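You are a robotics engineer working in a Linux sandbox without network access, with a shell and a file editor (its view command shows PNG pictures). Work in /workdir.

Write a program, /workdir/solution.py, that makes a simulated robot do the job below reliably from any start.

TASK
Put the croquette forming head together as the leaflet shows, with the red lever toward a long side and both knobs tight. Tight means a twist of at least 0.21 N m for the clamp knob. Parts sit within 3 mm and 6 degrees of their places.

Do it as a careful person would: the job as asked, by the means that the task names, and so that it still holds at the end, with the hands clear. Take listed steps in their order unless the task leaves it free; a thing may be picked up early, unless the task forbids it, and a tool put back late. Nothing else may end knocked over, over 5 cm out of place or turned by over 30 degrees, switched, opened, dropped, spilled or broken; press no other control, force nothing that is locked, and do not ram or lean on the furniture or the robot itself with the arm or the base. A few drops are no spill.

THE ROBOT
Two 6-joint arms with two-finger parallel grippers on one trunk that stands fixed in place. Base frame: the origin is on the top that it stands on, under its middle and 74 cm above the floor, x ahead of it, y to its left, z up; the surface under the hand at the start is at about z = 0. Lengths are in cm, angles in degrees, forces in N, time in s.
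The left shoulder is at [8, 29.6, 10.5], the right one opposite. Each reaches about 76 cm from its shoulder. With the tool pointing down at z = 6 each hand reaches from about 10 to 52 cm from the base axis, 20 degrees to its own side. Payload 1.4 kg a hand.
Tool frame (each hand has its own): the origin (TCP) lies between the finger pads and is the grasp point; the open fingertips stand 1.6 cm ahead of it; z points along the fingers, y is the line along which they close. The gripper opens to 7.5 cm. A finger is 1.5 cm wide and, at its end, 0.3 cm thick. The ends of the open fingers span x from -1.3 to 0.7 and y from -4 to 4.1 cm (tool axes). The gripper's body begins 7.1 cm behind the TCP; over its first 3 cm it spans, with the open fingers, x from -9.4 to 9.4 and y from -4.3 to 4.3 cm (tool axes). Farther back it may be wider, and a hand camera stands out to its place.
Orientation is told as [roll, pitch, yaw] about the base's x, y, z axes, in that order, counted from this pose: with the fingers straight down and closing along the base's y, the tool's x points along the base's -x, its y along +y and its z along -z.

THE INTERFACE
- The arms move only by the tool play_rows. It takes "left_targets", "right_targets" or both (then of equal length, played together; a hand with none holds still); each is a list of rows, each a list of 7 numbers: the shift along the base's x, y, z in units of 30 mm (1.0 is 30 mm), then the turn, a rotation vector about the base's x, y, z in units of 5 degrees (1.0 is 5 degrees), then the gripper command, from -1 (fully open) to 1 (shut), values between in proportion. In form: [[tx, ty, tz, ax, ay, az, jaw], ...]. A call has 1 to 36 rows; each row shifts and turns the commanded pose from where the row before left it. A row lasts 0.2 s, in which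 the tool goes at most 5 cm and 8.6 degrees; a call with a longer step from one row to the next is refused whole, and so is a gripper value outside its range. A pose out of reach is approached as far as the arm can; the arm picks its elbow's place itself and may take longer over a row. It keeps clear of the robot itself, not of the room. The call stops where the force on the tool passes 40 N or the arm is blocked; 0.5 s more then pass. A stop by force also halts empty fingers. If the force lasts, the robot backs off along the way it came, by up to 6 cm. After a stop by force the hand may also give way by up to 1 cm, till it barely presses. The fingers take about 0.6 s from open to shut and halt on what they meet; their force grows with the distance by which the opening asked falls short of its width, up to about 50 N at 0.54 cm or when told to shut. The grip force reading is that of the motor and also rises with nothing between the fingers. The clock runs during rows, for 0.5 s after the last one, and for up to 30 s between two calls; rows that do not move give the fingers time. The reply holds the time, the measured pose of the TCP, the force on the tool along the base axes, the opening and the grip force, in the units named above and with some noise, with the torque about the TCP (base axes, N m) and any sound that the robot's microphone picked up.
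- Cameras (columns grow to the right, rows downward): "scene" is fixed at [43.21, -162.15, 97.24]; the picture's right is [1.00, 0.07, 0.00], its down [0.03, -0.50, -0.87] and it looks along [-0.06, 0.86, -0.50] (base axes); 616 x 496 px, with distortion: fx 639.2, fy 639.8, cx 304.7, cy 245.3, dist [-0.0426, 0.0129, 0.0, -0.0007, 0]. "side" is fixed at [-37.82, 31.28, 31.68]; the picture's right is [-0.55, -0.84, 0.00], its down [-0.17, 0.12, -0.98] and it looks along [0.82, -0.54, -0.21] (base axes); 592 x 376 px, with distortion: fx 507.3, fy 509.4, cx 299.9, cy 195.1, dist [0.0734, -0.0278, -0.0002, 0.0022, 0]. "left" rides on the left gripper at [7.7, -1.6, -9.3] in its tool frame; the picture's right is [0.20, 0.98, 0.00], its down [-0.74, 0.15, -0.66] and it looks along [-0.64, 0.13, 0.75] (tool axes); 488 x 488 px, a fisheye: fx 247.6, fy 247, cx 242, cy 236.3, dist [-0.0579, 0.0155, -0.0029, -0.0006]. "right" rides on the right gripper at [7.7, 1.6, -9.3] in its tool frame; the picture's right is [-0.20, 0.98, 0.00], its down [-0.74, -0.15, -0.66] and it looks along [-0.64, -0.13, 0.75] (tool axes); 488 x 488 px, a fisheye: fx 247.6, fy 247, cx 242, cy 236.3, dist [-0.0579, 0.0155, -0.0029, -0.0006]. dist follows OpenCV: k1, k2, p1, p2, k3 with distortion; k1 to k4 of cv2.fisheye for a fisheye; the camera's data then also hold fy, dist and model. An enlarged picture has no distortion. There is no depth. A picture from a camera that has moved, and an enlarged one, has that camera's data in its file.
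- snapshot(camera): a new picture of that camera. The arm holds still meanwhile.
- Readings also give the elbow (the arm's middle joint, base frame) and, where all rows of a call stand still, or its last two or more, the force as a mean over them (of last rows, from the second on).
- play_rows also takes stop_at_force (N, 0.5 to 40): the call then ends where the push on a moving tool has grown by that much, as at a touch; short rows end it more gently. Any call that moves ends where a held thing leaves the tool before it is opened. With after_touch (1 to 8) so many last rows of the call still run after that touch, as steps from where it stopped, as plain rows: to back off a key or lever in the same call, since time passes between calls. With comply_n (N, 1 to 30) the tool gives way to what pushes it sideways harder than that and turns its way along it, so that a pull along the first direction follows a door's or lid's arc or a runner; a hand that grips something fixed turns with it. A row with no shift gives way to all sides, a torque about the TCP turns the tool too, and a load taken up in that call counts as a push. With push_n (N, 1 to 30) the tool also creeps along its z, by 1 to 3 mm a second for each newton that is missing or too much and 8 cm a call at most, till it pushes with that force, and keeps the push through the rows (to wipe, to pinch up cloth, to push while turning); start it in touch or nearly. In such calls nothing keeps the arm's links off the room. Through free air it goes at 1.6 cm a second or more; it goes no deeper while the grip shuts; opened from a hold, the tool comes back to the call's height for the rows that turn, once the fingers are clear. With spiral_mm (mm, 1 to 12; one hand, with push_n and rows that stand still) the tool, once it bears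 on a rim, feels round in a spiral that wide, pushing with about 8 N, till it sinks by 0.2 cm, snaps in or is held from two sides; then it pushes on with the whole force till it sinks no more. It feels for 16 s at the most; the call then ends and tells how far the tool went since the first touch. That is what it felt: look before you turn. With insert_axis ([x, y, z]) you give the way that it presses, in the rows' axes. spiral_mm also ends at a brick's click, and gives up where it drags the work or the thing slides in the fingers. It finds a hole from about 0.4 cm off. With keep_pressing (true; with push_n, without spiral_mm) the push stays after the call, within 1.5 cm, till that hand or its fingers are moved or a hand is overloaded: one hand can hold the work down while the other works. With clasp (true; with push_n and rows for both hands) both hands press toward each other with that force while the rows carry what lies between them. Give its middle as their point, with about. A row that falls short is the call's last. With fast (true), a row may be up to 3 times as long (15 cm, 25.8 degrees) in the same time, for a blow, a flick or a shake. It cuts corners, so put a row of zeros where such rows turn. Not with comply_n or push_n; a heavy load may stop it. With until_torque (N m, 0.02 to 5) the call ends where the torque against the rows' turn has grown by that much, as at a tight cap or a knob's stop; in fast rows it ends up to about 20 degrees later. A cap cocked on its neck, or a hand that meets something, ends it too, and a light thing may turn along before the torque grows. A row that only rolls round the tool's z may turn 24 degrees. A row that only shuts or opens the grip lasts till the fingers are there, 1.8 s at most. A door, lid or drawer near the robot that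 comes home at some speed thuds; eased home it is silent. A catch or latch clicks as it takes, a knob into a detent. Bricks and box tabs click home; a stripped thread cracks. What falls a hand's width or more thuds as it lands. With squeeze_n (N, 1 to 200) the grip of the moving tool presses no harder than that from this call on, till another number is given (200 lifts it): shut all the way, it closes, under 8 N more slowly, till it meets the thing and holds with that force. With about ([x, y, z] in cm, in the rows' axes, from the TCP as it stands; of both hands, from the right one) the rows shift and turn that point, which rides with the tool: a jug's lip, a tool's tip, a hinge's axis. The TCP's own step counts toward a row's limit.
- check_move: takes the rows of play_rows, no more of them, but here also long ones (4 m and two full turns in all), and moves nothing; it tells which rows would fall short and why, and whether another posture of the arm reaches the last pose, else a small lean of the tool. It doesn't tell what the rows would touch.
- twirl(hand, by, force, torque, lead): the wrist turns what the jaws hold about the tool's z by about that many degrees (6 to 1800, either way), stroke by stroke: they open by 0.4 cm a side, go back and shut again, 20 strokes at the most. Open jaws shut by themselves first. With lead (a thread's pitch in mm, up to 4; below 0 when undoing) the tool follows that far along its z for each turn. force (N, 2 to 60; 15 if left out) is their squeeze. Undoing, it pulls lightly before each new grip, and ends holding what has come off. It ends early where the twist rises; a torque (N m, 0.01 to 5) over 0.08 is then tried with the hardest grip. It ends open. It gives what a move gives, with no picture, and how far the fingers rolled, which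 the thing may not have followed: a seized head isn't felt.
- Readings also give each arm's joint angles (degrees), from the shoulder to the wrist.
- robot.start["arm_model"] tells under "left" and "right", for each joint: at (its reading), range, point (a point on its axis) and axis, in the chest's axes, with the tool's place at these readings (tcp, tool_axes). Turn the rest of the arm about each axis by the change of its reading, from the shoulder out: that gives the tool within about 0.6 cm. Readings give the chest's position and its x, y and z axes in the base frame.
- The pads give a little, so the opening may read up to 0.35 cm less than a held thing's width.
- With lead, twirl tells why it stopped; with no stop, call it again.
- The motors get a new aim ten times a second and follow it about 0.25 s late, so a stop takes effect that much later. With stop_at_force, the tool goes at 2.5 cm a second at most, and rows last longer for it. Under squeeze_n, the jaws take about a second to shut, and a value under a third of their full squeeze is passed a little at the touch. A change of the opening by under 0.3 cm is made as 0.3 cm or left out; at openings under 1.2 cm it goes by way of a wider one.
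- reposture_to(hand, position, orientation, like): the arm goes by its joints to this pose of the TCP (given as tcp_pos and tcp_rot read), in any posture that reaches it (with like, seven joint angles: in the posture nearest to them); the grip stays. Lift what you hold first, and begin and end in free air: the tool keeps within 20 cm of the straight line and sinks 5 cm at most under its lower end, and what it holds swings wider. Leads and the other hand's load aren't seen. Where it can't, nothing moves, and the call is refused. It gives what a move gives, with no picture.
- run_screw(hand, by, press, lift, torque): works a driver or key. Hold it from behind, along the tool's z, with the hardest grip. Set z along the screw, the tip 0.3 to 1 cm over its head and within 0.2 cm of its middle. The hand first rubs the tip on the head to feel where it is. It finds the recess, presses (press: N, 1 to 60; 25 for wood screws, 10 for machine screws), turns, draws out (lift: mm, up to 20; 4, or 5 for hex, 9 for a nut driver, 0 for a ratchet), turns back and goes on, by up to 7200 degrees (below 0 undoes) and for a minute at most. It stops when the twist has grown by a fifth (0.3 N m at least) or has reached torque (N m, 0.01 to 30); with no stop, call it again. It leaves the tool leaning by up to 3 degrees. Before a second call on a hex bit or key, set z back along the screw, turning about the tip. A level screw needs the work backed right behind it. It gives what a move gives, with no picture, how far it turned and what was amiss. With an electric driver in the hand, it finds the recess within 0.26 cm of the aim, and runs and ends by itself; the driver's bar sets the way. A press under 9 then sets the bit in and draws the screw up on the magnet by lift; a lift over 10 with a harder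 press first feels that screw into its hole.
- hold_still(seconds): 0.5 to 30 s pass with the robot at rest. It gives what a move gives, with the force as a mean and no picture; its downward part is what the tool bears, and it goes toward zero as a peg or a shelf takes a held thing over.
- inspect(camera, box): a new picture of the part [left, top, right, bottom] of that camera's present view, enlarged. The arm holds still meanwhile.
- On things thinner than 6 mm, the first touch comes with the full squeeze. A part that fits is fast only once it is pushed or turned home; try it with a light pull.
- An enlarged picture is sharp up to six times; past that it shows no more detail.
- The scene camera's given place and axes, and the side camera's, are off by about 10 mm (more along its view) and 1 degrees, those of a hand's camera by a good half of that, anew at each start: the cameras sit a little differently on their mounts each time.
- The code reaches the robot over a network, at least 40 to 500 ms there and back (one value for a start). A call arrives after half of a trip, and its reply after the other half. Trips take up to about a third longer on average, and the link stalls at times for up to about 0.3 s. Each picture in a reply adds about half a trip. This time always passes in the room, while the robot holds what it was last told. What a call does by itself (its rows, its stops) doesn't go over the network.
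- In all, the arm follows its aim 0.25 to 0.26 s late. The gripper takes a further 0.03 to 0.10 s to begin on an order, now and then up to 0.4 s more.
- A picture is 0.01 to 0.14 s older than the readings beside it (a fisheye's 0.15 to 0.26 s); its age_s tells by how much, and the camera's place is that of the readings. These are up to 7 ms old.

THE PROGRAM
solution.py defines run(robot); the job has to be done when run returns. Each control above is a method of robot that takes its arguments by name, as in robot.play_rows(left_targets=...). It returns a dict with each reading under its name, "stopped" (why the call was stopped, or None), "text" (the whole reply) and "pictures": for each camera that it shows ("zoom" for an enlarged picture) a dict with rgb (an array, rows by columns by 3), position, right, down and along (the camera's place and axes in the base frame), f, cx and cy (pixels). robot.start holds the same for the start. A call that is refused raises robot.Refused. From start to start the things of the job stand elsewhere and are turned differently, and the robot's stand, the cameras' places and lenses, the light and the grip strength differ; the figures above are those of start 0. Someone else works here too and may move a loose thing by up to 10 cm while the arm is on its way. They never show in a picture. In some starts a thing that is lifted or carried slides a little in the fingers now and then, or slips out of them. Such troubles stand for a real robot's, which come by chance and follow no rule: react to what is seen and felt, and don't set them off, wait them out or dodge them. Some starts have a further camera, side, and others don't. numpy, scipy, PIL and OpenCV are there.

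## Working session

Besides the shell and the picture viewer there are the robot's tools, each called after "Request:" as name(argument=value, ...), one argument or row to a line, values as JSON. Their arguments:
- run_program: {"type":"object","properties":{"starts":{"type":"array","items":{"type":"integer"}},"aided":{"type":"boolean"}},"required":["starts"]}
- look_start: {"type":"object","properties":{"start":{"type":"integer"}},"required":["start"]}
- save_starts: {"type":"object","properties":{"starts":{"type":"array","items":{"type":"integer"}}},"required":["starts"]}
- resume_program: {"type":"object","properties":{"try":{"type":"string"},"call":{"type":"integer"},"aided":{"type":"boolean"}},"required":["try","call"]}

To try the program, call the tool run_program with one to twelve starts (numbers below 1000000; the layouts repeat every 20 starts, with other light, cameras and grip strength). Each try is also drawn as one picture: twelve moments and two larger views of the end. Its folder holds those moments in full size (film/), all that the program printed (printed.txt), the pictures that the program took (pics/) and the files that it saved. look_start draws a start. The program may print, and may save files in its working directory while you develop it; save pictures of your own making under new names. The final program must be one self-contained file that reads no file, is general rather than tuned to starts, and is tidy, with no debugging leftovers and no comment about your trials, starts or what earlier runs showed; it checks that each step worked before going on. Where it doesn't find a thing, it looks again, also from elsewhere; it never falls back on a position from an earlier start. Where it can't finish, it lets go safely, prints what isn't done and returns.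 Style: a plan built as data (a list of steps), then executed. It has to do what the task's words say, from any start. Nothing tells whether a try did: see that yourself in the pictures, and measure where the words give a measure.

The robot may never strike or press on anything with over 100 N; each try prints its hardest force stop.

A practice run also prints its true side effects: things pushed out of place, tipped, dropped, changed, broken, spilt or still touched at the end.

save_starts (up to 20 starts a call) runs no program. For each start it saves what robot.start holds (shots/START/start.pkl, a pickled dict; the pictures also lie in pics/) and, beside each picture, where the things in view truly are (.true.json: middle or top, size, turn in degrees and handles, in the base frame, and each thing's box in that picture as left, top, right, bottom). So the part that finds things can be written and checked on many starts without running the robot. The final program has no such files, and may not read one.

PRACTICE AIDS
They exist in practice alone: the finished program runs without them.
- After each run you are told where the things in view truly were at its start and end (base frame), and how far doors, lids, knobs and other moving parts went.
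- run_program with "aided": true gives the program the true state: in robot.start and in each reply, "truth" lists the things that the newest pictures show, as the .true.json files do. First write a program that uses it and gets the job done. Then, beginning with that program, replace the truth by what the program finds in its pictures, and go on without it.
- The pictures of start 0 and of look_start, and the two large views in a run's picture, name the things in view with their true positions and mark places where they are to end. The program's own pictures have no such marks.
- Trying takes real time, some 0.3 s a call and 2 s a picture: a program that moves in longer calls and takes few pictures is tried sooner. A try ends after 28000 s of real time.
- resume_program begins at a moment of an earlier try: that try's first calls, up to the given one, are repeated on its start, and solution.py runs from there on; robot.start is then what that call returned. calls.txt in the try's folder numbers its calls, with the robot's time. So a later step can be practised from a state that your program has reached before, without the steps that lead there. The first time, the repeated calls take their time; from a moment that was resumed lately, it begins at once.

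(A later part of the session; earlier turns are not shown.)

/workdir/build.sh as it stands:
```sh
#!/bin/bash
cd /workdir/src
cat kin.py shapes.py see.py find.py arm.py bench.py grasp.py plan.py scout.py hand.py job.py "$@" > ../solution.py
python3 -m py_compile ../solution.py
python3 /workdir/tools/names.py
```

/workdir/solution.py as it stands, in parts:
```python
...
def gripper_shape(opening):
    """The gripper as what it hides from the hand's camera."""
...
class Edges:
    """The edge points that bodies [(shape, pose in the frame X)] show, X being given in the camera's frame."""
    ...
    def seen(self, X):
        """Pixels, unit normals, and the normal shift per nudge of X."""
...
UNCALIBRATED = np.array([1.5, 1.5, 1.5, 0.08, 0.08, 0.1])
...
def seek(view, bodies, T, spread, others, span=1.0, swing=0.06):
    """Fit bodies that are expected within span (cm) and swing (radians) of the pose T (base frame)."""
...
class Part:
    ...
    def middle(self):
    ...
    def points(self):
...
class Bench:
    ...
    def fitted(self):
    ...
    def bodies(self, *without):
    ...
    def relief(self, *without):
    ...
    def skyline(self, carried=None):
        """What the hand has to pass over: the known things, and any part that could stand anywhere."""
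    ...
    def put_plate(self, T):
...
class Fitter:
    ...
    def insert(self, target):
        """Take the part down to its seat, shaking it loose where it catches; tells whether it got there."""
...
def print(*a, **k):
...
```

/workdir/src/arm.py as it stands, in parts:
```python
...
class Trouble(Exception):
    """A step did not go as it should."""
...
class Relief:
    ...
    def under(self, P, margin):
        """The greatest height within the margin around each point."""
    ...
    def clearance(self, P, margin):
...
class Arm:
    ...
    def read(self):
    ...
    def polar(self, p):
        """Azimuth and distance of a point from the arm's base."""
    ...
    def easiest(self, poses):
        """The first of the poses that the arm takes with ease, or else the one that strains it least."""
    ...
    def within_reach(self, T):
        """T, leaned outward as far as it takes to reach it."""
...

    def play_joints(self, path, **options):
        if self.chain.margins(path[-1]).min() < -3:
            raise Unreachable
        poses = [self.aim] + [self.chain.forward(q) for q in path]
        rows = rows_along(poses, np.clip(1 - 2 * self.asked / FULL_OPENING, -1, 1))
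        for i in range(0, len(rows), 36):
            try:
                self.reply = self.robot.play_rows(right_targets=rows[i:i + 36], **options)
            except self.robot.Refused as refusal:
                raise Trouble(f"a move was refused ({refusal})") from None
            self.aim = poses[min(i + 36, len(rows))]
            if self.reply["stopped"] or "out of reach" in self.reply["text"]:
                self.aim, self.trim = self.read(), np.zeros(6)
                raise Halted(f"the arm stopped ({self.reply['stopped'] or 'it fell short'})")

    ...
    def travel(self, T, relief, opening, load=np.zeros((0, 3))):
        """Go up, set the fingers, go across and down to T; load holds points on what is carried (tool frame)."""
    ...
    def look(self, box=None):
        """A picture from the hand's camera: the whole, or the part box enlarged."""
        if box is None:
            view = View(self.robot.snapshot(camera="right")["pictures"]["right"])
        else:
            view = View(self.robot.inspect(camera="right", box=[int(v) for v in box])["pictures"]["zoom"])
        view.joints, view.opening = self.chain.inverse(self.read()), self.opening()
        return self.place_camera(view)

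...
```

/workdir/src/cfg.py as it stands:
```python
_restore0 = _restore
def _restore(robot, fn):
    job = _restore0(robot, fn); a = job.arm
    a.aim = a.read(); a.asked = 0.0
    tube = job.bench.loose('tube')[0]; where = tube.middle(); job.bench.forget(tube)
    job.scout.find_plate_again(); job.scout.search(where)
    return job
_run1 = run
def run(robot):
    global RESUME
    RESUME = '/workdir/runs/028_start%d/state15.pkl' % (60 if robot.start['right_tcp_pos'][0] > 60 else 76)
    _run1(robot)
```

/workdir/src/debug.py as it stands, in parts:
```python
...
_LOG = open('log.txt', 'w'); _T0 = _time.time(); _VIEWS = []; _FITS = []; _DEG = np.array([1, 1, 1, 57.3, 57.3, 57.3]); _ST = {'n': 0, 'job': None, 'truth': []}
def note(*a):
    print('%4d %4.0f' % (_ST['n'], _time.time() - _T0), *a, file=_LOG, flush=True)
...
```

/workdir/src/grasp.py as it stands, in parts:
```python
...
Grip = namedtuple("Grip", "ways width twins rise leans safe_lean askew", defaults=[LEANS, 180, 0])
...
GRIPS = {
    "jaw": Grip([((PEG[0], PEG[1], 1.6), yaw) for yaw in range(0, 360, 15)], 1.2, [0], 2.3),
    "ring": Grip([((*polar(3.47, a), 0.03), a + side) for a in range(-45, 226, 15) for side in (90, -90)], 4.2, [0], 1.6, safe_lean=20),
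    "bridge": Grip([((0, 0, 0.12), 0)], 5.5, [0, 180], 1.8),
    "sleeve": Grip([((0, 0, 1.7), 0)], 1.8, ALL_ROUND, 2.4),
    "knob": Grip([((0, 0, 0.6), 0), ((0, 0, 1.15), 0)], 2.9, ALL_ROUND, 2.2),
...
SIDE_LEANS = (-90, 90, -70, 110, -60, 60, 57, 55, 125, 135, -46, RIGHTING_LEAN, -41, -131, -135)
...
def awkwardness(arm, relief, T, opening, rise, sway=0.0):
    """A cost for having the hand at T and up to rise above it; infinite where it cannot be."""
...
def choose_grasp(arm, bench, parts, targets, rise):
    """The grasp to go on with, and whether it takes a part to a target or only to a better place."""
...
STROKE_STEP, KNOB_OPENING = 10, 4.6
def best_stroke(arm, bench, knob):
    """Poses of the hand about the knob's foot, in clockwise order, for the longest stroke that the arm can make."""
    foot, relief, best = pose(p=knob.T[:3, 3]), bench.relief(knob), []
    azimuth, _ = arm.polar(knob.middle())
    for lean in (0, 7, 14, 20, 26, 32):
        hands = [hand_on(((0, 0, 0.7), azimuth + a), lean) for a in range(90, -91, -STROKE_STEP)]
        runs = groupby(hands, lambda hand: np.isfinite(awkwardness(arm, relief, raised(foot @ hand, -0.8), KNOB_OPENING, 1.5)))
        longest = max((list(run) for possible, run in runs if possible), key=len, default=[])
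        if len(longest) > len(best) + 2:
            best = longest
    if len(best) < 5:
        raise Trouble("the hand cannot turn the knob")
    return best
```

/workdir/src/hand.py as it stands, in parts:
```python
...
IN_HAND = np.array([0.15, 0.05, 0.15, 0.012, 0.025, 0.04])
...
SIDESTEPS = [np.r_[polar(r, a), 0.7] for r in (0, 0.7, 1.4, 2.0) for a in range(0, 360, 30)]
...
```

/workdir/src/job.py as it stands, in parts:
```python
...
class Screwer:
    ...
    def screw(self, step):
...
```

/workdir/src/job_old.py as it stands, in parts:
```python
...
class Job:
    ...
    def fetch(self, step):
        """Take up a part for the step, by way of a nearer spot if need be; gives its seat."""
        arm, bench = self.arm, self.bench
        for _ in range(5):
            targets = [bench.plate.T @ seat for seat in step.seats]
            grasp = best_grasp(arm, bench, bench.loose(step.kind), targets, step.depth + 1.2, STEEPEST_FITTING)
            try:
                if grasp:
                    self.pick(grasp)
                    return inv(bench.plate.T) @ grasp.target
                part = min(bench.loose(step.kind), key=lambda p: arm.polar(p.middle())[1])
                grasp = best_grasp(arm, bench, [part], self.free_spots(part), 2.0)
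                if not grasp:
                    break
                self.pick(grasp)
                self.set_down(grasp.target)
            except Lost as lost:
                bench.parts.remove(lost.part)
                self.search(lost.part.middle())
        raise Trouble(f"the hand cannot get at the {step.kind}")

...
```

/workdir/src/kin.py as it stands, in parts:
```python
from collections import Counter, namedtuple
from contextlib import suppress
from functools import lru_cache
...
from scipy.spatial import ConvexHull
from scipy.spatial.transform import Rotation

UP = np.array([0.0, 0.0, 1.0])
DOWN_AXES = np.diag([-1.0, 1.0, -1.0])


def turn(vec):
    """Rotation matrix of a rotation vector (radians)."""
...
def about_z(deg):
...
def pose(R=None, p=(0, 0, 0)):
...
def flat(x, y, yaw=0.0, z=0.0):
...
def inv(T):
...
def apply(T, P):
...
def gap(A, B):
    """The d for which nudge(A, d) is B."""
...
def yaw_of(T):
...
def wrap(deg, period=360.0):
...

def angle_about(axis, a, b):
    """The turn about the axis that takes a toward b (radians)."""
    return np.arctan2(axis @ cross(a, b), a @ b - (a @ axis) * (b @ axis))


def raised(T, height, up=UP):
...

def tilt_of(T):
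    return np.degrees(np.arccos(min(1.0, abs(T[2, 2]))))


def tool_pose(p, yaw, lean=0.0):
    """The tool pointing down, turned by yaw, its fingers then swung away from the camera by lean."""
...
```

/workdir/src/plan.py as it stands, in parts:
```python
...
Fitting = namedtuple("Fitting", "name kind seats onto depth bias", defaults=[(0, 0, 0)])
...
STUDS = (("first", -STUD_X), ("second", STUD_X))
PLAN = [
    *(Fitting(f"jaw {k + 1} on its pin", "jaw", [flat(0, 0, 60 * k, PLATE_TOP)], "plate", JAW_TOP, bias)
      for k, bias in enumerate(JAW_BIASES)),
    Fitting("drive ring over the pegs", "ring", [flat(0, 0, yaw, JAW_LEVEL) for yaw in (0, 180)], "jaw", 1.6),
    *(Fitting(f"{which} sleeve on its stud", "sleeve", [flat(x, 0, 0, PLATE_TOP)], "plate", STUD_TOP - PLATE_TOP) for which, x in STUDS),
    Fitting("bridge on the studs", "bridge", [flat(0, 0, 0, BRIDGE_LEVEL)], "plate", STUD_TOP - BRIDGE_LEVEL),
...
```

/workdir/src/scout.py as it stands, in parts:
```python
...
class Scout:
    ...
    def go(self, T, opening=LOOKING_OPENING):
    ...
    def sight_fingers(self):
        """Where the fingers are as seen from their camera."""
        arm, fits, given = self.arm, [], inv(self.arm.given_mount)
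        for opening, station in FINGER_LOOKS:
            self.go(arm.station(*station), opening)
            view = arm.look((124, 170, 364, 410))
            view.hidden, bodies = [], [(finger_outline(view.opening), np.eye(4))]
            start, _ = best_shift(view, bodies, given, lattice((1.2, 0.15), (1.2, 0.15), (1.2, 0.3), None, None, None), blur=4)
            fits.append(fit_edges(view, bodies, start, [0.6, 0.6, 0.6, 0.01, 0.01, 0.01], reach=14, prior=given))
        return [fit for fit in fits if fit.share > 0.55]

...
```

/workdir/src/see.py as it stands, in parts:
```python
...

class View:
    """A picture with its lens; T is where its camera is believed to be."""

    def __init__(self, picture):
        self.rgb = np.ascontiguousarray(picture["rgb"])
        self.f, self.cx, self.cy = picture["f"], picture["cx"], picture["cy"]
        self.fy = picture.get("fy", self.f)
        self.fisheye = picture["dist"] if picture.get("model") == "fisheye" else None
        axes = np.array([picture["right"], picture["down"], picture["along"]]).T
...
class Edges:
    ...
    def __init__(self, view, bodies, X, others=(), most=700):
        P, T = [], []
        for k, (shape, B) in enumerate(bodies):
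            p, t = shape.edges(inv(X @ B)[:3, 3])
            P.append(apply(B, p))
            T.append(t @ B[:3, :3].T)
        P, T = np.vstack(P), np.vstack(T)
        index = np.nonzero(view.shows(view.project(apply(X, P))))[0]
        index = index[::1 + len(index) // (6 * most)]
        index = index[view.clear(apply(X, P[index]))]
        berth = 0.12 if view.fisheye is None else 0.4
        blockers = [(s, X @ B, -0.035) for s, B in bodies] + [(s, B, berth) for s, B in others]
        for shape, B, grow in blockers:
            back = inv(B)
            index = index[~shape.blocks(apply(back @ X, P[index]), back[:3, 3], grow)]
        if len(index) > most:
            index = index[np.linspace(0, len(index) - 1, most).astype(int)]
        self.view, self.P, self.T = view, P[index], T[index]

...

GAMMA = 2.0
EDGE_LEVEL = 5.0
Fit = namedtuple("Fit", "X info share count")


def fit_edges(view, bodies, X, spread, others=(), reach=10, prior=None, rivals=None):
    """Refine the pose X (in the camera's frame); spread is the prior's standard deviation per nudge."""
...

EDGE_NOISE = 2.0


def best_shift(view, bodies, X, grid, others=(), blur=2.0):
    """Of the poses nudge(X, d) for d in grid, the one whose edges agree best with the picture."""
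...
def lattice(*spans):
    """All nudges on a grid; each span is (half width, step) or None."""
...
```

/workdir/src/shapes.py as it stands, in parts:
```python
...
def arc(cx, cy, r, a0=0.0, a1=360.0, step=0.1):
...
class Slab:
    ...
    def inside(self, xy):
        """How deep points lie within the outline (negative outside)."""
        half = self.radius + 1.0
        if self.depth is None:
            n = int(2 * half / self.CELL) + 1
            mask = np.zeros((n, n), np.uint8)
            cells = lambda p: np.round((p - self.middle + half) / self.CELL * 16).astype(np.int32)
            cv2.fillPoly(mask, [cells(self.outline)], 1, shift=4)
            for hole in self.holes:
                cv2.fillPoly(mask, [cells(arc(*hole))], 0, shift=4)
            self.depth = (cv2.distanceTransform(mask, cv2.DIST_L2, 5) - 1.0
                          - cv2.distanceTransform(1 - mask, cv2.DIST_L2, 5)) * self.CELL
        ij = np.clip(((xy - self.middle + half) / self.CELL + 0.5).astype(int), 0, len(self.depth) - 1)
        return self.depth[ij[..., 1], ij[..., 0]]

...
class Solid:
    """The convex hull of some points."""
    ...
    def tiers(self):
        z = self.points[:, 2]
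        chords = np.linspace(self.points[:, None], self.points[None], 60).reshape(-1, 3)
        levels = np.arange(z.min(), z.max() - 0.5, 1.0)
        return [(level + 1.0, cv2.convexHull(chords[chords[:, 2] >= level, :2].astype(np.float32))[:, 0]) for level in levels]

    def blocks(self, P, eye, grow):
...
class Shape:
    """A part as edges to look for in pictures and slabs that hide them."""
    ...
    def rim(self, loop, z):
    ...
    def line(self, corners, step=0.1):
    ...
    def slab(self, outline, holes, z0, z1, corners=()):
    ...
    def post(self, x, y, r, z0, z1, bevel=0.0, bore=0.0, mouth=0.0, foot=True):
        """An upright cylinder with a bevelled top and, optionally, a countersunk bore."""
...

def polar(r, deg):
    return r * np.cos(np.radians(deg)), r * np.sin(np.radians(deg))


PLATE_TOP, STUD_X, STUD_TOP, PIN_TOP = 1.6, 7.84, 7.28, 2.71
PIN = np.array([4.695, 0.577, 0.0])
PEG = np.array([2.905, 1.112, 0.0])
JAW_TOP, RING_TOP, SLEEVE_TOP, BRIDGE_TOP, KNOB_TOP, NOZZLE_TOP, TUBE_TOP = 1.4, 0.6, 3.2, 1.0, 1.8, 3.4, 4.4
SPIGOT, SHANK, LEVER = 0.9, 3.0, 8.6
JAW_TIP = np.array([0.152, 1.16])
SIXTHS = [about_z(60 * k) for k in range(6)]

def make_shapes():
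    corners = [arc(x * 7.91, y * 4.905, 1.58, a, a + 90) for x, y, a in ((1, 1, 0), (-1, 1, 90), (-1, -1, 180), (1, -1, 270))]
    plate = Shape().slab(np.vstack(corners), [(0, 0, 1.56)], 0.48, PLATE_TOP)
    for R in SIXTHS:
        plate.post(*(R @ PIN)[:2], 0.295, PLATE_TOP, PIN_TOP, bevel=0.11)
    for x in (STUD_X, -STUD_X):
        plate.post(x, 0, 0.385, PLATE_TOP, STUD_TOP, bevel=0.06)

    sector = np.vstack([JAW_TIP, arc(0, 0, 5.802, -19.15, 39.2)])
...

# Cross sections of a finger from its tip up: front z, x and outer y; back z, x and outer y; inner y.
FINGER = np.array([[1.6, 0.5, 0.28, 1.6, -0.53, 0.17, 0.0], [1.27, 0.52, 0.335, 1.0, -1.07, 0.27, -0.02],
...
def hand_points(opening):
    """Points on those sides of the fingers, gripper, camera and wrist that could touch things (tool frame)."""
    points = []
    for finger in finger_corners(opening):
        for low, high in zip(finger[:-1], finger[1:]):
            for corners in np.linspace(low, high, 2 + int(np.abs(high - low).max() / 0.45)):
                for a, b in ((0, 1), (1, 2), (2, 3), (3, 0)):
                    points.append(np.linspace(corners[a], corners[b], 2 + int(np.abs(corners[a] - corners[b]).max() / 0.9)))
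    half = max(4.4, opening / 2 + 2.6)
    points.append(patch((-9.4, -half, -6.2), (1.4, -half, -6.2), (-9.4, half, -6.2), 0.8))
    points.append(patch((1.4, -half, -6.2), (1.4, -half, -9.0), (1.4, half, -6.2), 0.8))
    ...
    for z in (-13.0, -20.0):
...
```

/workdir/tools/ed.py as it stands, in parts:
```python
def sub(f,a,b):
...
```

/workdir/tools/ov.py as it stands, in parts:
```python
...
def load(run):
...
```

```bash
cd /workdir && cp -r src /tmp/src_bak9 && : > src/cfg.py && ./build.sh && awk 'length>120{print FILENAME":"FNR": "length}' src/{kin,shapes,see,find,arm,bench,grasp,plan,scout,hand,job}.py | wc -l; awk 'length>120{print FILENAME":"FNR": "$0}' src/{kin,shapes,see,find,arm,bench,grasp,plan,scout,hand,job}.py; cat tools/ed.py tools/names.py; which black ruff flake8 pyflakes pycodestyle autopep8 yapf
```

```text
31
src/shapes.py:85:         return [(level + 1.0, cv2.convexHull(chords[chords[:, 2] >= level, :2].astype(np.float32))[:, 0]) for level in levels]
src/shapes.py:175:     corners = [arc(x * 7.91, y * 4.905, 1.58, a, a + 90) for x, y, a in ((1, 1, 0), (-1, 1, 90), (-1, -1, 180), (1, -1, 270))]
src/shapes.py:209:     leaflet.slabs.append(Solid(np.array([p for x in (-21, 21) for p in (on_board(x, 0), on_board(x, 29.6), (x, 19.3, 0))])))
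src/shapes.py:210:     return dict(leaflet=leaflet, plate=plate, jaw=jaw, ring=ring, sleeve=sleeve, bridge=bridge, knob=knob, nozzle=nozzle, tube=tube)
src/shapes.py:274:                     points.append(np.linspace(corners[a], corners[b], 2 + int(np.abs(corners[a] - corners[b]).max() / 0.9)))
src/arm.py:164:         return self.easiest(pose(T[:3, :3], T[:3, 3] + rise * UP + share * inward) for share in np.arange(0, sway + 0.01, 0.1))
src/arm.py:297:             return np.linalg.cholesky(np.linalg.inv(np.linalg.inv(fit.info + 1e-3 * np.eye(6)) + np.diag(np.square(floor)))).T
src/arm.py:324:     way = [start] + [tool_pose(chain.base + np.r_[polar(17, a), 14], a) for a in np.linspace(np.degrees(np.arctan2(y, x)), 90, 12)]
src/grasp.py:13:     "ring": Grip([((*polar(3.47, a), 0.03), a + side) for a in range(-45, 226, 15) for side in (90, -90)], 4.2, [0], 1.6, safe_lean=20),
src/grasp.py:25: SIDE_GRIPS = {kind: Grip([((0, 0, z), 180) for z in heights], GRIPS[kind].width, range(0, 360, 15), 3.0, SIDE_LEANS, askew=6)
src/grasp.py:26:               for kind, heights in (("sleeve", [2.0]), ("knob", [0.95, 0.35]), ("nozzle", [1.8]), ("tube", [3.2, 2.95]))}
src/grasp.py:69:     gaps = [np.linalg.norm(here - p.points()[::10, :2], axis=2).min() for p in bench.parts if p.seat is None and p is not part]
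src/grasp.py:151:         if cv2.pointPolygonTest(known, (x, y), True) > 3 and relief.under(apply(T, part.shape.points[::6]), 2.5).max() < 0.05:
src/grasp.py:165:         runs = groupby(hands, lambda hand: np.isfinite(awkwardness(arm, relief, raised(foot @ hand, -0.8), KNOB_OPENING, 1.5)))
src/plan.py:20:     *(Fitting(f"{which} sleeve on its stud", "sleeve", [flat(x, 0, 0, PLATE_TOP)], "plate", STUD_TOP - PLATE_TOP) for which, x in STUDS),
src/scout.py:10: PLATE_LOOKS = [(0, 0, 0), (30, 0, 0), (10, 20, -90), (10, 20, -50), (10, -20, 90), (10, -20, 50), (-15, 0, 0), (15, 0, 20)]
src/scout.py:41:             start, _ = best_shift(view, bodies, given, lattice((1.2, 0.15), (1.2, 0.15), (1.2, 0.3), None, None, None), blur=4)
src/scout.py:50:             aimed = pose(about_z(azimuth) @ turn([np.radians(side), 0, 0]), plate[:3, 3]) @ tool_pose((0, 0, 2), 0, lean)
src/scout.py:58:                 fit = fit_edges(view, bodies, fit_edges(view, bodies, X, UNCALIBRATED, reach=16).X, UNCALIBRATED, reach=6)
src/scout.py:88:         near = [(azimuth + np.degrees(side / radius), min(radius + out, 54), 11, lean) for side, out in ((0, 4), (9, -3), (-9, -3))]
src/scout.py:106:                 bench.put_plate(min((T, T @ flat(0, 0, 180)), key=lambda U: abs(wrap(yaw_of(U) - yaw_of(bench.plate.T)))))
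src/hand.py:29:         self.arm.travel(self.arm.within_reach(T), self.bench.skyline(self.part), 0.0, apply(self.hold, self.part.shape.points[::3]))
src/hand.py:104:         """Raise the held part over its neighbours; off the table it first draws away from them, so as not to catch on one."""
src/hand.py:109:             step = max(SIDESTEPS, key=lambda step: sum(relief.clearance(both + step, room) > 0 for room in (0.25, 0.75, 1.25)))
src/hand.py:124:         self.part, self.grip, self.hold, self.doubt, self.share = part, grasp.grip, holds[0], np.diag(IN_HAND ** 2), 0.65
src/hand.py:128:         self.hold = max(holds, key=lambda hold: fit_edges(view, [(part.shape, hold)], inv(arm.mount), IN_HAND, reach=12).share)
src/job.py:6: PROBES = [(0, 0, 0)] * 2 + [(*polar(r, a), 0) for r, turns in ((0.08, (0, 180, 90, 270)), (0.15, (45, 225, 135, 315))) for a in turns]
src/job.py:36:             grasp, direct = choose_grasp(arm, bench, parts, [bench.plate.T @ seat for seat in step.seats], step.depth + 1.2)
src/job.py:162:         fit = seek(view, [(knob.shape, np.eye(4))], expected, [0.05, 0.05, 0.3, 0.02, 0.02, 0.1], bench.bodies(knob), 0.1, 0)
src/job.py:211:         knob = min((p for p in self.bench.fitted() if p.kind == "knob"), key=lambda p: np.linalg.norm(gap(p.seat, step.seat)[:3]))
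src/job.py:272:                 self.done[step.name] = self.fitter.fit(step, not troubled) if isinstance(step, Fitting) else self.screwer.screw(step)
def sub(f,a,b):
    f='/workdir/src/'+f; s=open(f).read(); assert s.count(a)==1,(f,a,s.count(a)); open(f,'w').write(s.replace(a,b))
import symtable,builtins,sys,ast,re
src=open('/workdir/solution.py').read();top=symtable.symtable(src,'s','exec')
G={s.get_name() for s in top.get_symbols() if s.is_assigned() or s.is_imported() or s.is_namespace()}|set(dir(builtins))
def walk(t):
    for s in t.get_symbols():
        if s.is_global() and s.is_referenced() and s.get_name() not in G:print('UNDEFINED',s.get_name(),'in',t.get_name())
    for c in t.get_children():walk(c)
walk(top)
tree=ast.parse(src);defs={n.name for n in ast.walk(tree) if isinstance(n,ast.FunctionDef)}|{n.attr for n in ast.walk(tree) if isinstance(n,ast.Attribute) and isinstance(n.ctx,ast.Store)}|G|{t.id for n in ast.walk(tree) if isinstance(n,ast.ClassDef) for a in n.body if isinstance(a,ast.Assign) for tt in a.targets for t in ast.walk(tt) if isinstance(t,ast.Name)}
for n in ast.walk(tree):
    if isinstance(n,ast.Attribute) and n.attr not in defs:
        b=ast.unparse(n.value).split('.')[-1]
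        if b in('self','arm','bench','job'):print('NO ATTRIBUTE',b,n.attr,n.lineno)
if len(sys.argv)>1:
    for name in sorted(defs-set(dir(builtins))):
        if len(re.findall(r'\b'+name+r'\b',src))<2 and not name.startswith('__'):print('unused',name)which: no black in (/usr/local/sbin:/usr/local/bin:/usr/sbin:/usr/bin:/sbin:/bin)
which: no ruff in (/usr/local/sbin:/usr/local/bin:/usr/sbin:/usr/bin:/sbin:/bin)
which: no flake8 in (/usr/local/sbin:/usr/local/bin:/usr/sbin:/usr/bin:/sbin:/bin)
which: no pyflakes in (/usr/local/sbin:/usr/local/bin:/usr/sbin:/usr/bin:/sbin:/bin)
which: no pycodestyle in (/usr/local/sbin:/usr/local/bin:/usr/sbin:/usr/bin:/sbin:/bin)
which: no autopep8 in (/usr/local/sbin:/usr/local/bin:/usr/sbin:/usr/bin:/sbin:/bin)
which: no yapf in (/usr/local/sbin:/usr/local/bin:/usr/sbin:/usr/bin:/sbin:/bin)
```

```bash
cd /workdir && cat > /tmp/e1.py <<'EOF'
exec(open('/workdir/tools/ed.py').read())
# ---- kin
sub('kin.py', 'from collections import Counter, namedtuple\n', '''"""Puts the croquette forming head together with the right arm and its camera.

The arm surveys the table, learns its own errors from the base plate, and then works through PLAN. Every part is taken
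and lined up by fitting its model's edges to pictures, and is checked at its seat before the next step begins. After a
mishap the table is looked over again and the step is repeated. Lengths are in cm; poses are 4 x 4 matrices.
"""
from collections import Counter, namedtuple
''')
sub('kin.py', '''from scipy.spatial.transform import Rotation

UP =''', '''from scipy.spatial.transform import Rotation


# ---------------------------------------------------------------- poses and kinematics

UP =''')
sub('kin.py', '''def angle_about(axis, a, b):''', '''def polar(r, deg):
    return r * np.cos(np.radians(deg)), r * np.sin(np.radians(deg))


def angle_about(axis, a, b):''')
# ---- shapes
sub('shapes.py', '''def polar(r, deg):
    return r * np.cos(np.radians(deg)), r * np.sin(np.radians(deg))


''', '')
sub('shapes.py', '''        half = self.radius + 1.0
        if self.depth is None:
            n = int(2 * half / self.CELL) + 1
            mask = np.zeros((n, n), np.uint8)
            cells = lambda p: np.round((p - self.middle + half) / self.CELL * 16).astype(np.int32)
            cv2.fillPoly(mask, [cells(self.outline)], 1, shift=4)
            for hole in self.holes:
                cv2.fillPoly(mask, [cells(arc(*hole))], 0, shift=4)
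''', '''        half = self.radius + 1.0
        if self.depth is None:
            n = int(2 * half / self.CELL) + 1
            mask = np.zeros((n, n), np.uint8)
            for loop, filled in [(self.outline, 1)] + [(arc(*hole), 0) for hole in self.holes]:
                cells = np.round((loop - self.middle + half) / self.CELL * 16).astype(np.int32)
                cv2.fillPoly(mask, [cells], filled, shift=4)
''')
sub('shapes.py', '''        levels = np.arange(z.min(), z.max() - 0.5, 1.0)
        return [(level + 1.0, cv2.convexHull(chords[chords[:, 2] >= level, :2].astype(np.float32))[:, 0]) for level in levels]
''', '''        return [(level + 1.0, cv2.convexHull(chords[chords[:, 2] >= level, :2].astype(np.float32))[:, 0])
                for level in np.arange(z.min(), z.max() - 0.5, 1.0)]
''')
sub('shapes.py', '''PLATE_TOP, STUD_X, STUD_TOP, PIN_TOP = 1.6''', '''# Each part's frame has its origin on its underside; a jaw's origin is where the plate's middle will be.
PLATE_TOP, STUD_X, STUD_TOP, PIN_TOP = 1.6''')
s=open('/workdir/src/shapes.py').read()
a=s.index('def make_shapes():'); b=s.index('# Cross sections of a finger')
s=s[:a]+'''def plate_shape():
    quadrants = ((1, 1, 0), (-1, 1, 90), (-1, -1, 180), (1, -1, 270))
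    outline = np.vstack([arc(x * 7.91, y * 4.905, 1.58, a, a + 90) for x, y, a in quadrants])
    plate = Shape().slab(outline, [(0, 0, 1.56)], 0.48, PLATE_TOP)
    for R in SIXTHS:
        plate.post(*(R @ PIN)[:2], 0.295, PLATE_TOP, PIN_TOP, bevel=0.11)
    for x in (STUD_X, -STUD_X):
        plate.post(x, 0, 0.385, PLATE_TOP, STUD_TOP, bevel=0.06)
    return plate


def jaw_shape():
    sector = np.vstack([JAW_TIP, arc(0, 0, 5.802, -19.15, 39.2)])
    jaw = Shape().slab(sector, [(*PIN[:2], 0.375)], 0.02, JAW_TOP - 0.015, corners=sector[[0, 1, -1]])
    return jaw.post(*PEG[:2], 0.6, JAW_TOP - 0.015, 3.0, bevel=0.15, foot=False)


def ring_shape():
    outline = np.vstack([arc(0, 0, 5.585, -77.5, 257.5), arc(0, -8.7, 1.21, 180, 360)])
    holes = [(0, 0, 1.495)] + [(*(R @ [2.891, 1.112, 0])[:2], 0.755) for R in SIXTHS]
    return Shape().slab(outline, holes, 0, RING_TOP).post(0, -LEVER, 0.895, RING_TOP, 3.4, bevel=0.2)


def bridge_shape():
    outline = np.vstack([arc(7.8, 0, 1.571, -81, 81), [[0.23, 2.768], [-0.23, 2.768]],
                         arc(-7.8, 0, 1.571, 99, 261), [[-0.23, -2.768], [0.23, -2.768]]])
    return Shape().slab(outline, [(0, 0, 1.576), (7.8, 0, 0.49), (-7.8, 0, 0.49)], 0.03, BRIDGE_TOP - 0.01)


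def stepped_shape(head, foot, shoulder, top, bore, mouth=0.0):
    """A bored cylinder of radius head on a narrower one of radius foot."""
    shape = Shape().post(0, 0, head, shoulder, top, bore=bore, mouth=mouth)
    return shape.post(0, 0, foot, 0.07, shoulder).rim(arc(0, 0, bore), 0.07)


def leaflet_shape():
    """The leaflet on its leaning stand, with the lines between its drawings."""
    def on_board(x, up):
        return np.array([x, up * np.sin(np.radians(27.3)), up * np.cos(np.radians(27.3))])

    leaflet = Shape().line([on_board(-21, 29.6), on_board(-21, 0), on_board(21, 0), on_board(21, 29.6)], 0.4)
    for up in (9.6, 18.1, 26.5):
        leaflet.line([on_board(-20, up), on_board(20, up)], 1.0)
    for x in (-10, 0, 10):
        leaflet.line([on_board(x, 1), on_board(x, 26.5)], 1.0)
    corners = [p for x in (-21, 21) for p in (on_board(x, 0), on_board(x, 29.6), (x, 19.3, 0))]
    leaflet.slabs.append(Solid(np.array(corners)))
    return leaflet


SHAPES = {
    "leaflet": leaflet_shape(),
    "plate": plate_shape(),
    "jaw": jaw_shape(),
    "ring": ring_shape(),
    "sleeve": Shape().post(0, 0, 0.89, 0.03, SLEEVE_TOP - 0.02, bore=0.45, mouth=0.1),
    "bridge": bridge_shape(),
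    "knob": Shape().post(0, 0, 1.472, 0.38, KNOB_TOP, bore=0.455).post(0, 0, 1.05, 0, 0.38).rim(arc(0, 0, 0.43), 0.03),
    "nozzle": stepped_shape(1.985, 1.49, SPIGOT + 0.02, NOZZLE_TOP - 0.01, bore=0.855, mouth=0.145),
    "tube": stepped_shape(1.185, 0.8, SHANK + 0.01, TUBE_TOP - 0.01, bore=0.505),
}

'''+s[b:]
open('/workdir/src/shapes.py','w').write(s)
sub('shapes.py', '''                for a, b in ((0, 1), (1, 2), (2, 3), (3, 0)):
                    points.append(np.linspace(corners[a], corners[b], 2 + int(np.abs(corners[a] - corners[b]).max() / 0.9)))
''', '''                for a, b in zip(corners, np.roll(corners, -1, axis=0)):
                    points.append(np.linspace(a, b, 2 + int(np.abs(a - b).max() / 0.9)))
''')
# ---- see
sub('see.py', '''GAMMA = 2.0
EDGE_LEVEL = 5.0
Fit = namedtuple("Fit", "X info share count")


''', '')
sub('see.py', '''EDGE_NOISE = 2.0


''', '')
sub('see.py', '''class View:''', '''GAMMA, EDGE_LEVEL, EDGE_NOISE = 2.0, 5.0, 2.0
# X: the fitted pose; info: how firmly the picture fixes it; share: how many of the count edge points were found.
Fit = namedtuple("Fit", "X info share count")


class View:''')
sub('see.py', '''        for k, (shape, B) in enumerate(bodies):''', '''        for shape, B in bodies:''')
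# ---- arm
sub('arm.py', '''        return self.easiest(pose(T[:3, :3], T[:3, 3] + rise * UP + share * inward) for share in np.arange(0, sway + 0.01, 0.1))
''', '''        return self.easiest(pose(p=rise * UP + share * inward) @ T for share in np.arange(0, sway + 0.01, 0.1))
''')
sub('arm.py', '''            return np.linalg.cholesky(np.linalg.inv(np.linalg.inv(fit.info + 1e-3 * np.eye(6)) + np.diag(np.square(floor)))).T
''', '''            doubt = np.linalg.inv(fit.info + 1e-3 * np.eye(6)) + np.diag(np.square(floor))
            return np.linalg.cholesky(np.linalg.inv(doubt)).T
''')
sub('arm.py', '''    way = [start] + [tool_pose(chain.base + np.r_[polar(17, a), 14], a) for a in np.linspace(np.degrees(np.arctan2(y, x)), 90, 12)]
''', '''    azimuths = np.linspace(np.degrees(np.arctan2(y, x)), 90, 12)
    way = [start] + [tool_pose(chain.base + np.r_[polar(17, a), 14], a) for a in azimuths]
''')
sub('arm.py', '''    def play_joints(self, path, **options):
''', '''    def call(self, control, **arguments):
        try:
            return getattr(self.robot, control)(**arguments)
        except self.robot.Refused as refusal:
            raise Trouble(f"the robot refused a call ({refusal})") from None

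    def play_joints(self, path, **options):
''')
sub('arm.py', '''            try:
                self.reply = self.robot.play_rows(right_targets=rows[i:i + 36], **options)
            except self.robot.Refused as refusal:
                raise Trouble(f"a move was refused ({refusal})") from None
''', '''            self.reply = self.call("play_rows", right_targets=rows[i:i + 36], **options)
''')
sub('arm.py', '''View(self.robot.snapshot(camera="right")["pictures"]["right"])''', '''View(self.call("snapshot", camera="right")["pictures"]["right"])''')
sub('arm.py', '''View(self.robot.inspect(camera="right", box=[int(v) for v in box])["pictures"]["zoom"])''', '''View(self.call("inspect", camera="right", box=[int(v) for v in box])["pictures"]["zoom"])''')
# ---- grasp
sub('grasp.py', '''    "ring": Grip([((*polar(3.47, a), 0.03), a + side) for a in range(-45, 226, 15) for side in (90, -90)], 4.2, [0], 1.6, safe_lean=20),
''', '''    "ring": Grip([((*polar(3.47, a), 0.03), a + side) for a in range(-45, 226, 15) for side in (90, -90)],
                 4.2, [0], 1.6, safe_lean=20),
''')
sub('grasp.py', '''SIDE_GRIPS = {kind: Grip([((0, 0, z), 180) for z in heights], GRIPS[kind].width, range(0, 360, 15), 3.0, SIDE_LEANS, askew=6)
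              for kind, heights in (("sleeve", [2.0]), ("knob", [0.95, 0.35]), ("nozzle", [1.8]), ("tube", [3.2, 2.95]))}
''', '''SIDE_HEIGHTS = {"sleeve": [2.0], "knob": [0.95, 0.35], "nozzle": [1.8], "tube": [3.2, 2.95]}
SIDE_GRIPS = {
    kind: Grip([((0, 0, z), 180) for z in heights], GRIPS[kind].width, range(0, 360, 15), 3.0, SIDE_LEANS, askew=6)
    for kind, heights in SIDE_HEIGHTS.items()
}
''')
sub('grasp.py', '''    gaps = [np.linalg.norm(here - p.points()[::10, :2], axis=2).min() for p in bench.parts if p.seat is None and p is not part]
''', '''    gaps = [np.linalg.norm(here - other.points()[::10, :2], axis=2).min()
            for other in bench.parts if other.seat is None and other is not part]
''')
sub('grasp.py', '''        if cv2.pointPolygonTest(known, (x, y), True) > 3 and relief.under(apply(T, part.shape.points[::6]), 2.5).max() < 0.05:
''', '''        empty = relief.under(apply(T, part.shape.points[::6]), 2.5).max() < 0.05
        if empty and cv2.pointPolygonTest(known, (x, y), True) > 3:
''')
sub('grasp.py', '''    azimuth, _ = arm.polar(knob.middle())
    for lean''', '''    azimuth, _ = arm.polar(knob.middle())

    def feasible(hand):
        return np.isfinite(awkwardness(arm, relief, raised(foot @ hand, -0.8), KNOB_OPENING, 1.5))

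    for lean''')
sub('grasp.py', '''        runs = groupby(hands, lambda hand: np.isfinite(awkwardness(arm, relief, raised(foot @ hand, -0.8), KNOB_OPENING, 1.5)))
        longest = max((list(run) for possible, run in runs if possible), key=len, default=[])
''', '''        longest = max((list(span) for possible, span in groupby(hands, feasible) if possible), key=len, default=[])
''')
# ---- plan
sub('plan.py', '''    *(Fitting(f"{which} sleeve on its stud", "sleeve", [flat(x, 0, 0, PLATE_TOP)], "plate", STUD_TOP - PLATE_TOP) for which, x in STUDS),
''', '''    *(Fitting(f"{which} sleeve on its stud", "sleeve", [flat(x, 0, 0, PLATE_TOP)], "plate", STUD_TOP - PLATE_TOP)
      for which, x in STUDS),
''')
# ---- scout
sub('scout.py', '''PLATE_LOOKS = [(0, 0, 0), (30, 0, 0), (10, 20, -90), (10, 20, -50), (10, -20, 90), (10, -20, 50), (-15, 0, 0), (15, 0, 20)]
''', '''PLATE_LOOKS = [(0, 0, 0), (30, 0, 0), (10, 20, -90), (10, 20, -50),
               (10, -20, 90), (10, -20, 50), (-15, 0, 0), (15, 0, 20)]
''')
sub('scout.py', '''        arm, fits, given = self.arm, [], inv(self.arm.given_mount)
''', '''        arm, fits, given = self.arm, [], inv(self.arm.given_mount)
        grid = lattice((1.2, 0.15), (1.2, 0.15), (1.2, 0.3), None, None, None)
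''')
sub('scout.py', '''best_shift(view, bodies, given, lattice((1.2, 0.15), (1.2, 0.15), (1.2, 0.3), None, None, None), blur=4)''', '''best_shift(view, bodies, given, grid, blur=4)''')
sub('scout.py', '''            aimed = pose(about_z(azimuth) @ turn([np.radians(side), 0, 0]), plate[:3, 3]) @ tool_pose((0, 0, 2), 0, lean)
            with suppress(Unreachable, Halted):
                self.go(aimed @ pose(about_z(-spin), (0, 0, -10.5)))
''', '''            tipped = pose(about_z(azimuth) @ turn([np.radians(side), 0, 0]), plate[:3, 3])
            with suppress(Unreachable, Halted):
                self.go(tipped @ tool_pose((0, 0, 2), 0, lean) @ pose(about_z(-spin), (0, 0, -10.5)))
''')
sub('scout.py', '''                fit = fit_edges(view, bodies, fit_edges(view, bodies, X, UNCALIBRATED, reach=16).X, UNCALIBRATED, reach=6)
''', '''                rough = fit_edges(view, bodies, X, UNCALIBRATED, reach=16)
                fit = fit_edges(view, bodies, rough.X, UNCALIBRATED, reach=6)
''')
sub('scout.py', '''        near = [(azimuth + np.degrees(side / radius), min(radius + out, 54), 11, lean) for side, out in ((0, 4), (9, -3), (-9, -3))]
''', '''        near = [(azimuth + np.degrees(side / radius), min(radius + out, 54), 11, lean)
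                for side, out in ((0, 4), (9, -3), (-9, -3))]
''')
sub('scout.py', '''                bench.put_plate(min((T, T @ flat(0, 0, 180)), key=lambda U: abs(wrap(yaw_of(U) - yaw_of(bench.plate.T)))))
''', '''                reversed_ends = abs(wrap(yaw_of(T) - yaw_of(bench.plate.T))) > 90
                bench.put_plate(T @ flat(0, 0, 180 * reversed_ends))
''')
# ---- hand
sub('hand.py', '''        self.arm.travel(self.arm.within_reach(T), self.bench.skyline(self.part), 0.0, apply(self.hold, self.part.shape.points[::3]))
''', '''        load = apply(self.hold, self.part.shape.points[::3])
        self.arm.travel(self.arm.within_reach(T), self.bench.skyline(self.part), 0.0, load)
''')
sub('hand.py', '''"""Raise the held part over its neighbours; off the table it first draws away from them, so as not to catch on one."""''',
 '''"""Raise the held part over its neighbours; on the table it first draws away so as not to catch on one."""''')
sub('hand.py', '''            step = max(SIDESTEPS, key=lambda step: sum(relief.clearance(both + step, room) > 0 for room in (0.25, 0.75, 1.25)))
''', '''            step = max(SIDESTEPS, key=lambda s: sum(relief.clearance(both + s, gap) > 0 for gap in (0.25, 0.75, 1.25)))
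'''.replace('both + s, gap) > 0 for gap in','both + s, r) > 0 for r in'))
sub('hand.py', '''        self.part, self.grip, self.hold, self.doubt, self.share = part, grasp.grip, holds[0], np.diag(IN_HAND ** 2), 0.65
''', '''        self.part, self.grip, self.hold = part, grasp.grip, holds[0]
        self.doubt, self.share = np.diag(IN_HAND ** 2), 0.65
''')
sub('hand.py', '''        self.hold = max(holds, key=lambda hold: fit_edges(view, [(part.shape, hold)], inv(arm.mount), IN_HAND, reach=12).share)
''', '''        shares = [fit_edges(view, [(part.shape, hold)], inv(arm.mount), IN_HAND, reach=12).share for hold in holds]
        self.hold = holds[int(np.argmax(shares))]
''')
# ---- job
sub('job.py', '''PROBES = [(0, 0, 0)] * 2 + [(*polar(r, a), 0) for r, turns in ((0.08, (0, 180, 90, 270)), (0.15, (45, 225, 135, 315))) for a in turns]
''', '''PROBES = [(0, 0, 0), (0, 0, 0), *((*polar(0.08, a), 0) for a in (0, 180, 90, 270)),
          *((*polar(0.15, a), 0) for a in (45, 225, 135, 315))]
''')
sub('job.py', '''            grasp, direct = choose_grasp(arm, bench, parts, [bench.plate.T @ seat for seat in step.seats], step.depth + 1.2)
''', '''            targets = [bench.plate.T @ seat for seat in step.seats]
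            grasp, direct = choose_grasp(arm, bench, parts, targets, step.depth + 1.2)
''')
sub('job.py', '''        fit = seek(view, [(knob.shape, np.eye(4))], expected, [0.05, 0.05, 0.3, 0.02, 0.02, 0.1], bench.bodies(knob), 0.1, 0)
''', '''        spread = [0.05, 0.05, 0.3, 0.02, 0.02, 0.1]
        fit = seek(view, [(knob.shape, np.eye(4))], expected, spread, bench.bodies(knob), 0.1, 0)
''')
sub('job.py', '''        knob = min((p for p in self.bench.fitted() if p.kind == "knob"), key=lambda p: np.linalg.norm(gap(p.seat, step.seat)[:3]))
''', '''        knobs = [part for part in self.bench.fitted() if part.kind == "knob"]
        knob = min(knobs, key=lambda part: np.linalg.norm(gap(part.seat, step.seat)[:3]))
''')
sub('job.py', '''                self.done[step.name] = self.fitter.fit(step, not troubled) if isinstance(step, Fitting) else self.screwer.screw(step)
''', '''                if isinstance(step, Fitting):
                    self.done[step.name] = self.fitter.fit(step, wary=not troubled)
                else:
                    self.done[step.name] = self.screwer.screw(step)
''')
EOF
python3 /tmp/e1.py && ./build.sh && python3 tools/names.py x && awk 'length>120{print FILENAME":"FNR": "$0}' solution.py; wc -l solution.py
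cd /tmp && cat /tmp/src_bak9/{kin,shapes,see,find,arm,bench,grasp,plan,scout,hand,job}.py > /tmp/old_sol.py && cp /workdir/solution.py /tmp/new_sol.py && python3 - <<'EOF'
import old_sol as o, new_sol as n, numpy as np
for k in o.SHAPES:
    a,b=o.SHAPES[k],n.SHAPES[k]
    print(k, np.allclose(a.points,b.points), np.allclose(a.tangents,b.tangents), a.posts==b.posts, len(a.slabs)==len(b.slabs), all(np.allclose(x.inside(np.random.RandomState(0).uniform(-8,8,(500,2))),y.inside(np.random.RandomState(0).uniform(-8,8,(500,2)))) for x,y in zip(a.slabs,b.slabs) if hasattr(x,'inside')))
print(np.allclose(o.hand_points(3.0),n.hand_points(3.0)), np.allclose(o.PROBES,n.PROBES), o.SIDE_GRIPS==n.SIDE_GRIPS)
EOF
```

```text
unused run
unused tilt_of
2101 solution.py
leaflet True True True True True
plate True True True True True
jaw True True True True True
ring True True True True True
sleeve True True True True True
bridge True True True True True
knob True True True True True
nozzle True True True True True
tube True True True True True
True True True
```

```bash
cd /workdir && python3 - <<'EOF'
exec(open('/workdir/tools/ed.py').read())
sub('kin.py','''def tilt_of(T):
    return np.degrees(np.arccos(min(1.0, abs(T[2, 2]))))


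''','')
sub('debug.py','def note(*a):','tilt_of = lambda T: np.degrees(np.arccos(min(1.0, abs(T[2, 2]))))\ndef note(*a):')
EOF
./build.sh; for f in runs/0{1[0-9],2[0-58]}_*/log.txt; do grep -n "STOPPED.*left the tool" $f | while read l; do n=${l%%:*}; echo "$f $(sed -n "1,${n}p" $f | grep "pick \|STEP\|picked\|MISS\|SETDOWN" | tail -1 | cut -c1-60) || $(echo $l | sed 's/stopped in row/row/; s/(right hand.*now the//' | cut -c1-100)"; done; done 2>/dev/null
python3 - <<'EOF'
import sys,pickle,numpy as np
sys.path.insert(0,'/workdir')
import solution as s
st=pickle.load(open('/workdir/shots/0/start.pkl','rb'))
v=s.View(st['pictures']['right']); v.hidden=[(s.gripper_shape(3.0),np.eye(4))]
e=s.Edges(v,[(s.SHAPES['jaw'],s.pose(p=(0,0,-50)))],np.eye(4),most=2000); r=e.seen(np.eye(4)); print([x.shape for x in r])
print(s.fit_edges(v,[(s.SHAPES['jaw'],np.eye(4))],s.pose(p=(0,0,15)),s.IN_HAND,[],12,rivals=r).count)
print(s.fit_edges(v,[(s.SHAPES['jaw'],np.eye(4))],s.pose(p=(0,0,-15)),s.IN_HAND,[],12,rivals=r).count)
EOF
```

```text
runs/015_start15/log.txt  209  738   picked w 4.20 hold vs plan [ 0.04  0.03 -0.17 -0 || 205: 210 749 STOPPED row 12  measured one
runs/016_start13/log.txt  138  386   MISS 0.095 [-0.05  0.06 -0.09  0.22  0.1   0.  ] || 195: 212 669 STOPPED row 27  measured one
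runs/016_start3/log.txt  133  377   MISS 0.041 [ 0.03 -0.01  0.03  0.24  0.05  0.  ] || 175: 207 668 STOPPED row 28  measured one
runs/017_start0/log.txt  507 1370   pick tube cost 1.4 az/r [ 6.51 60.02] q [ 13.  5 || 484: 519 1392 STOPPED row 7  measured one
runs/022_start28/log.txt  256  690   pick ring cost 1.0 az/r [-4.34 55.53] q [ -9.  5 || 270: 267 707 STOPPED row 5  [60.22, -37.29, 5.72] w 0.0
runs/022_start37/log.txt  260  831 STEP 9 bridge on the studs AGAIN || 295: 263 859 STOPPED row 9  [37.98, -14.29, 12.69] w 0.57
runs/022_start44/log.txt  212  699   picked w 4.07 hold vs plan [ 0.13  0.1  -0.57  4 || 246: 213 702 STOPPED row 4  [57.97, -45.35, 9.73] w 0.0
runs/025_start54/log.txt  620 2887   picked w 2.27 hold vs plan [-0.07 -0.07 -0.05 -0 || 652: 621 2890 STOPPED row 10 (right hand): the held thing left the tool; the commanded pose is now t
runs/025_start63/log.txt  593 2685   pick tube cost 0.6 az/r [66.99 21.74] q [ 67. -1 || 648: 604 2702 STOPPED row 4  [14.87, -10.24, 9.41] w 0.0
runs/028_start60/log.txt  648 2874   pick tube cost 1.5 az/r [ 6.58 59.98] q [  0.  5 || 728: 658 2892 STOPPED row 5  [65.05, -23.18, 7.93] w 0.0
runs/028_start64/log.txt  309  982   picked w 5.53 hold vs plan [-0.03 -0.01 -0.   -0 || 379: 310 984 STOPPED row 4  [26.19, -44.66, 9.27] w 0.0
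runs/028_start69/log.txt  259  888 STEP 4 jaw 5 on its pin AGAIN || 359: 265 913 STOPPED row 1  [39.22, -12.26, 8.41] w 0.56
runs/028_start69/log.txt  511 1634   pick bridge cost 0.8 az/r [17.88 26.81] q [ 18.  || 724: 524 1660 STOPPED row 4  [29.8, -21.61, 5.24] w 0.0
runs/028_start76/log.txt  603 3033   pick tube cost 0.8 az/r [38.99 51.92] q [39. 42. || 643: 614 3051 STOPPED row 5  [46.44, 2.46, 9.21] w 0.0
[(0, 2), (0, 2), (0, 6)]
300
0
```

```bash
cd /workdir && ./build.sh debug.py cfg.py
```

```text
(no output)
```

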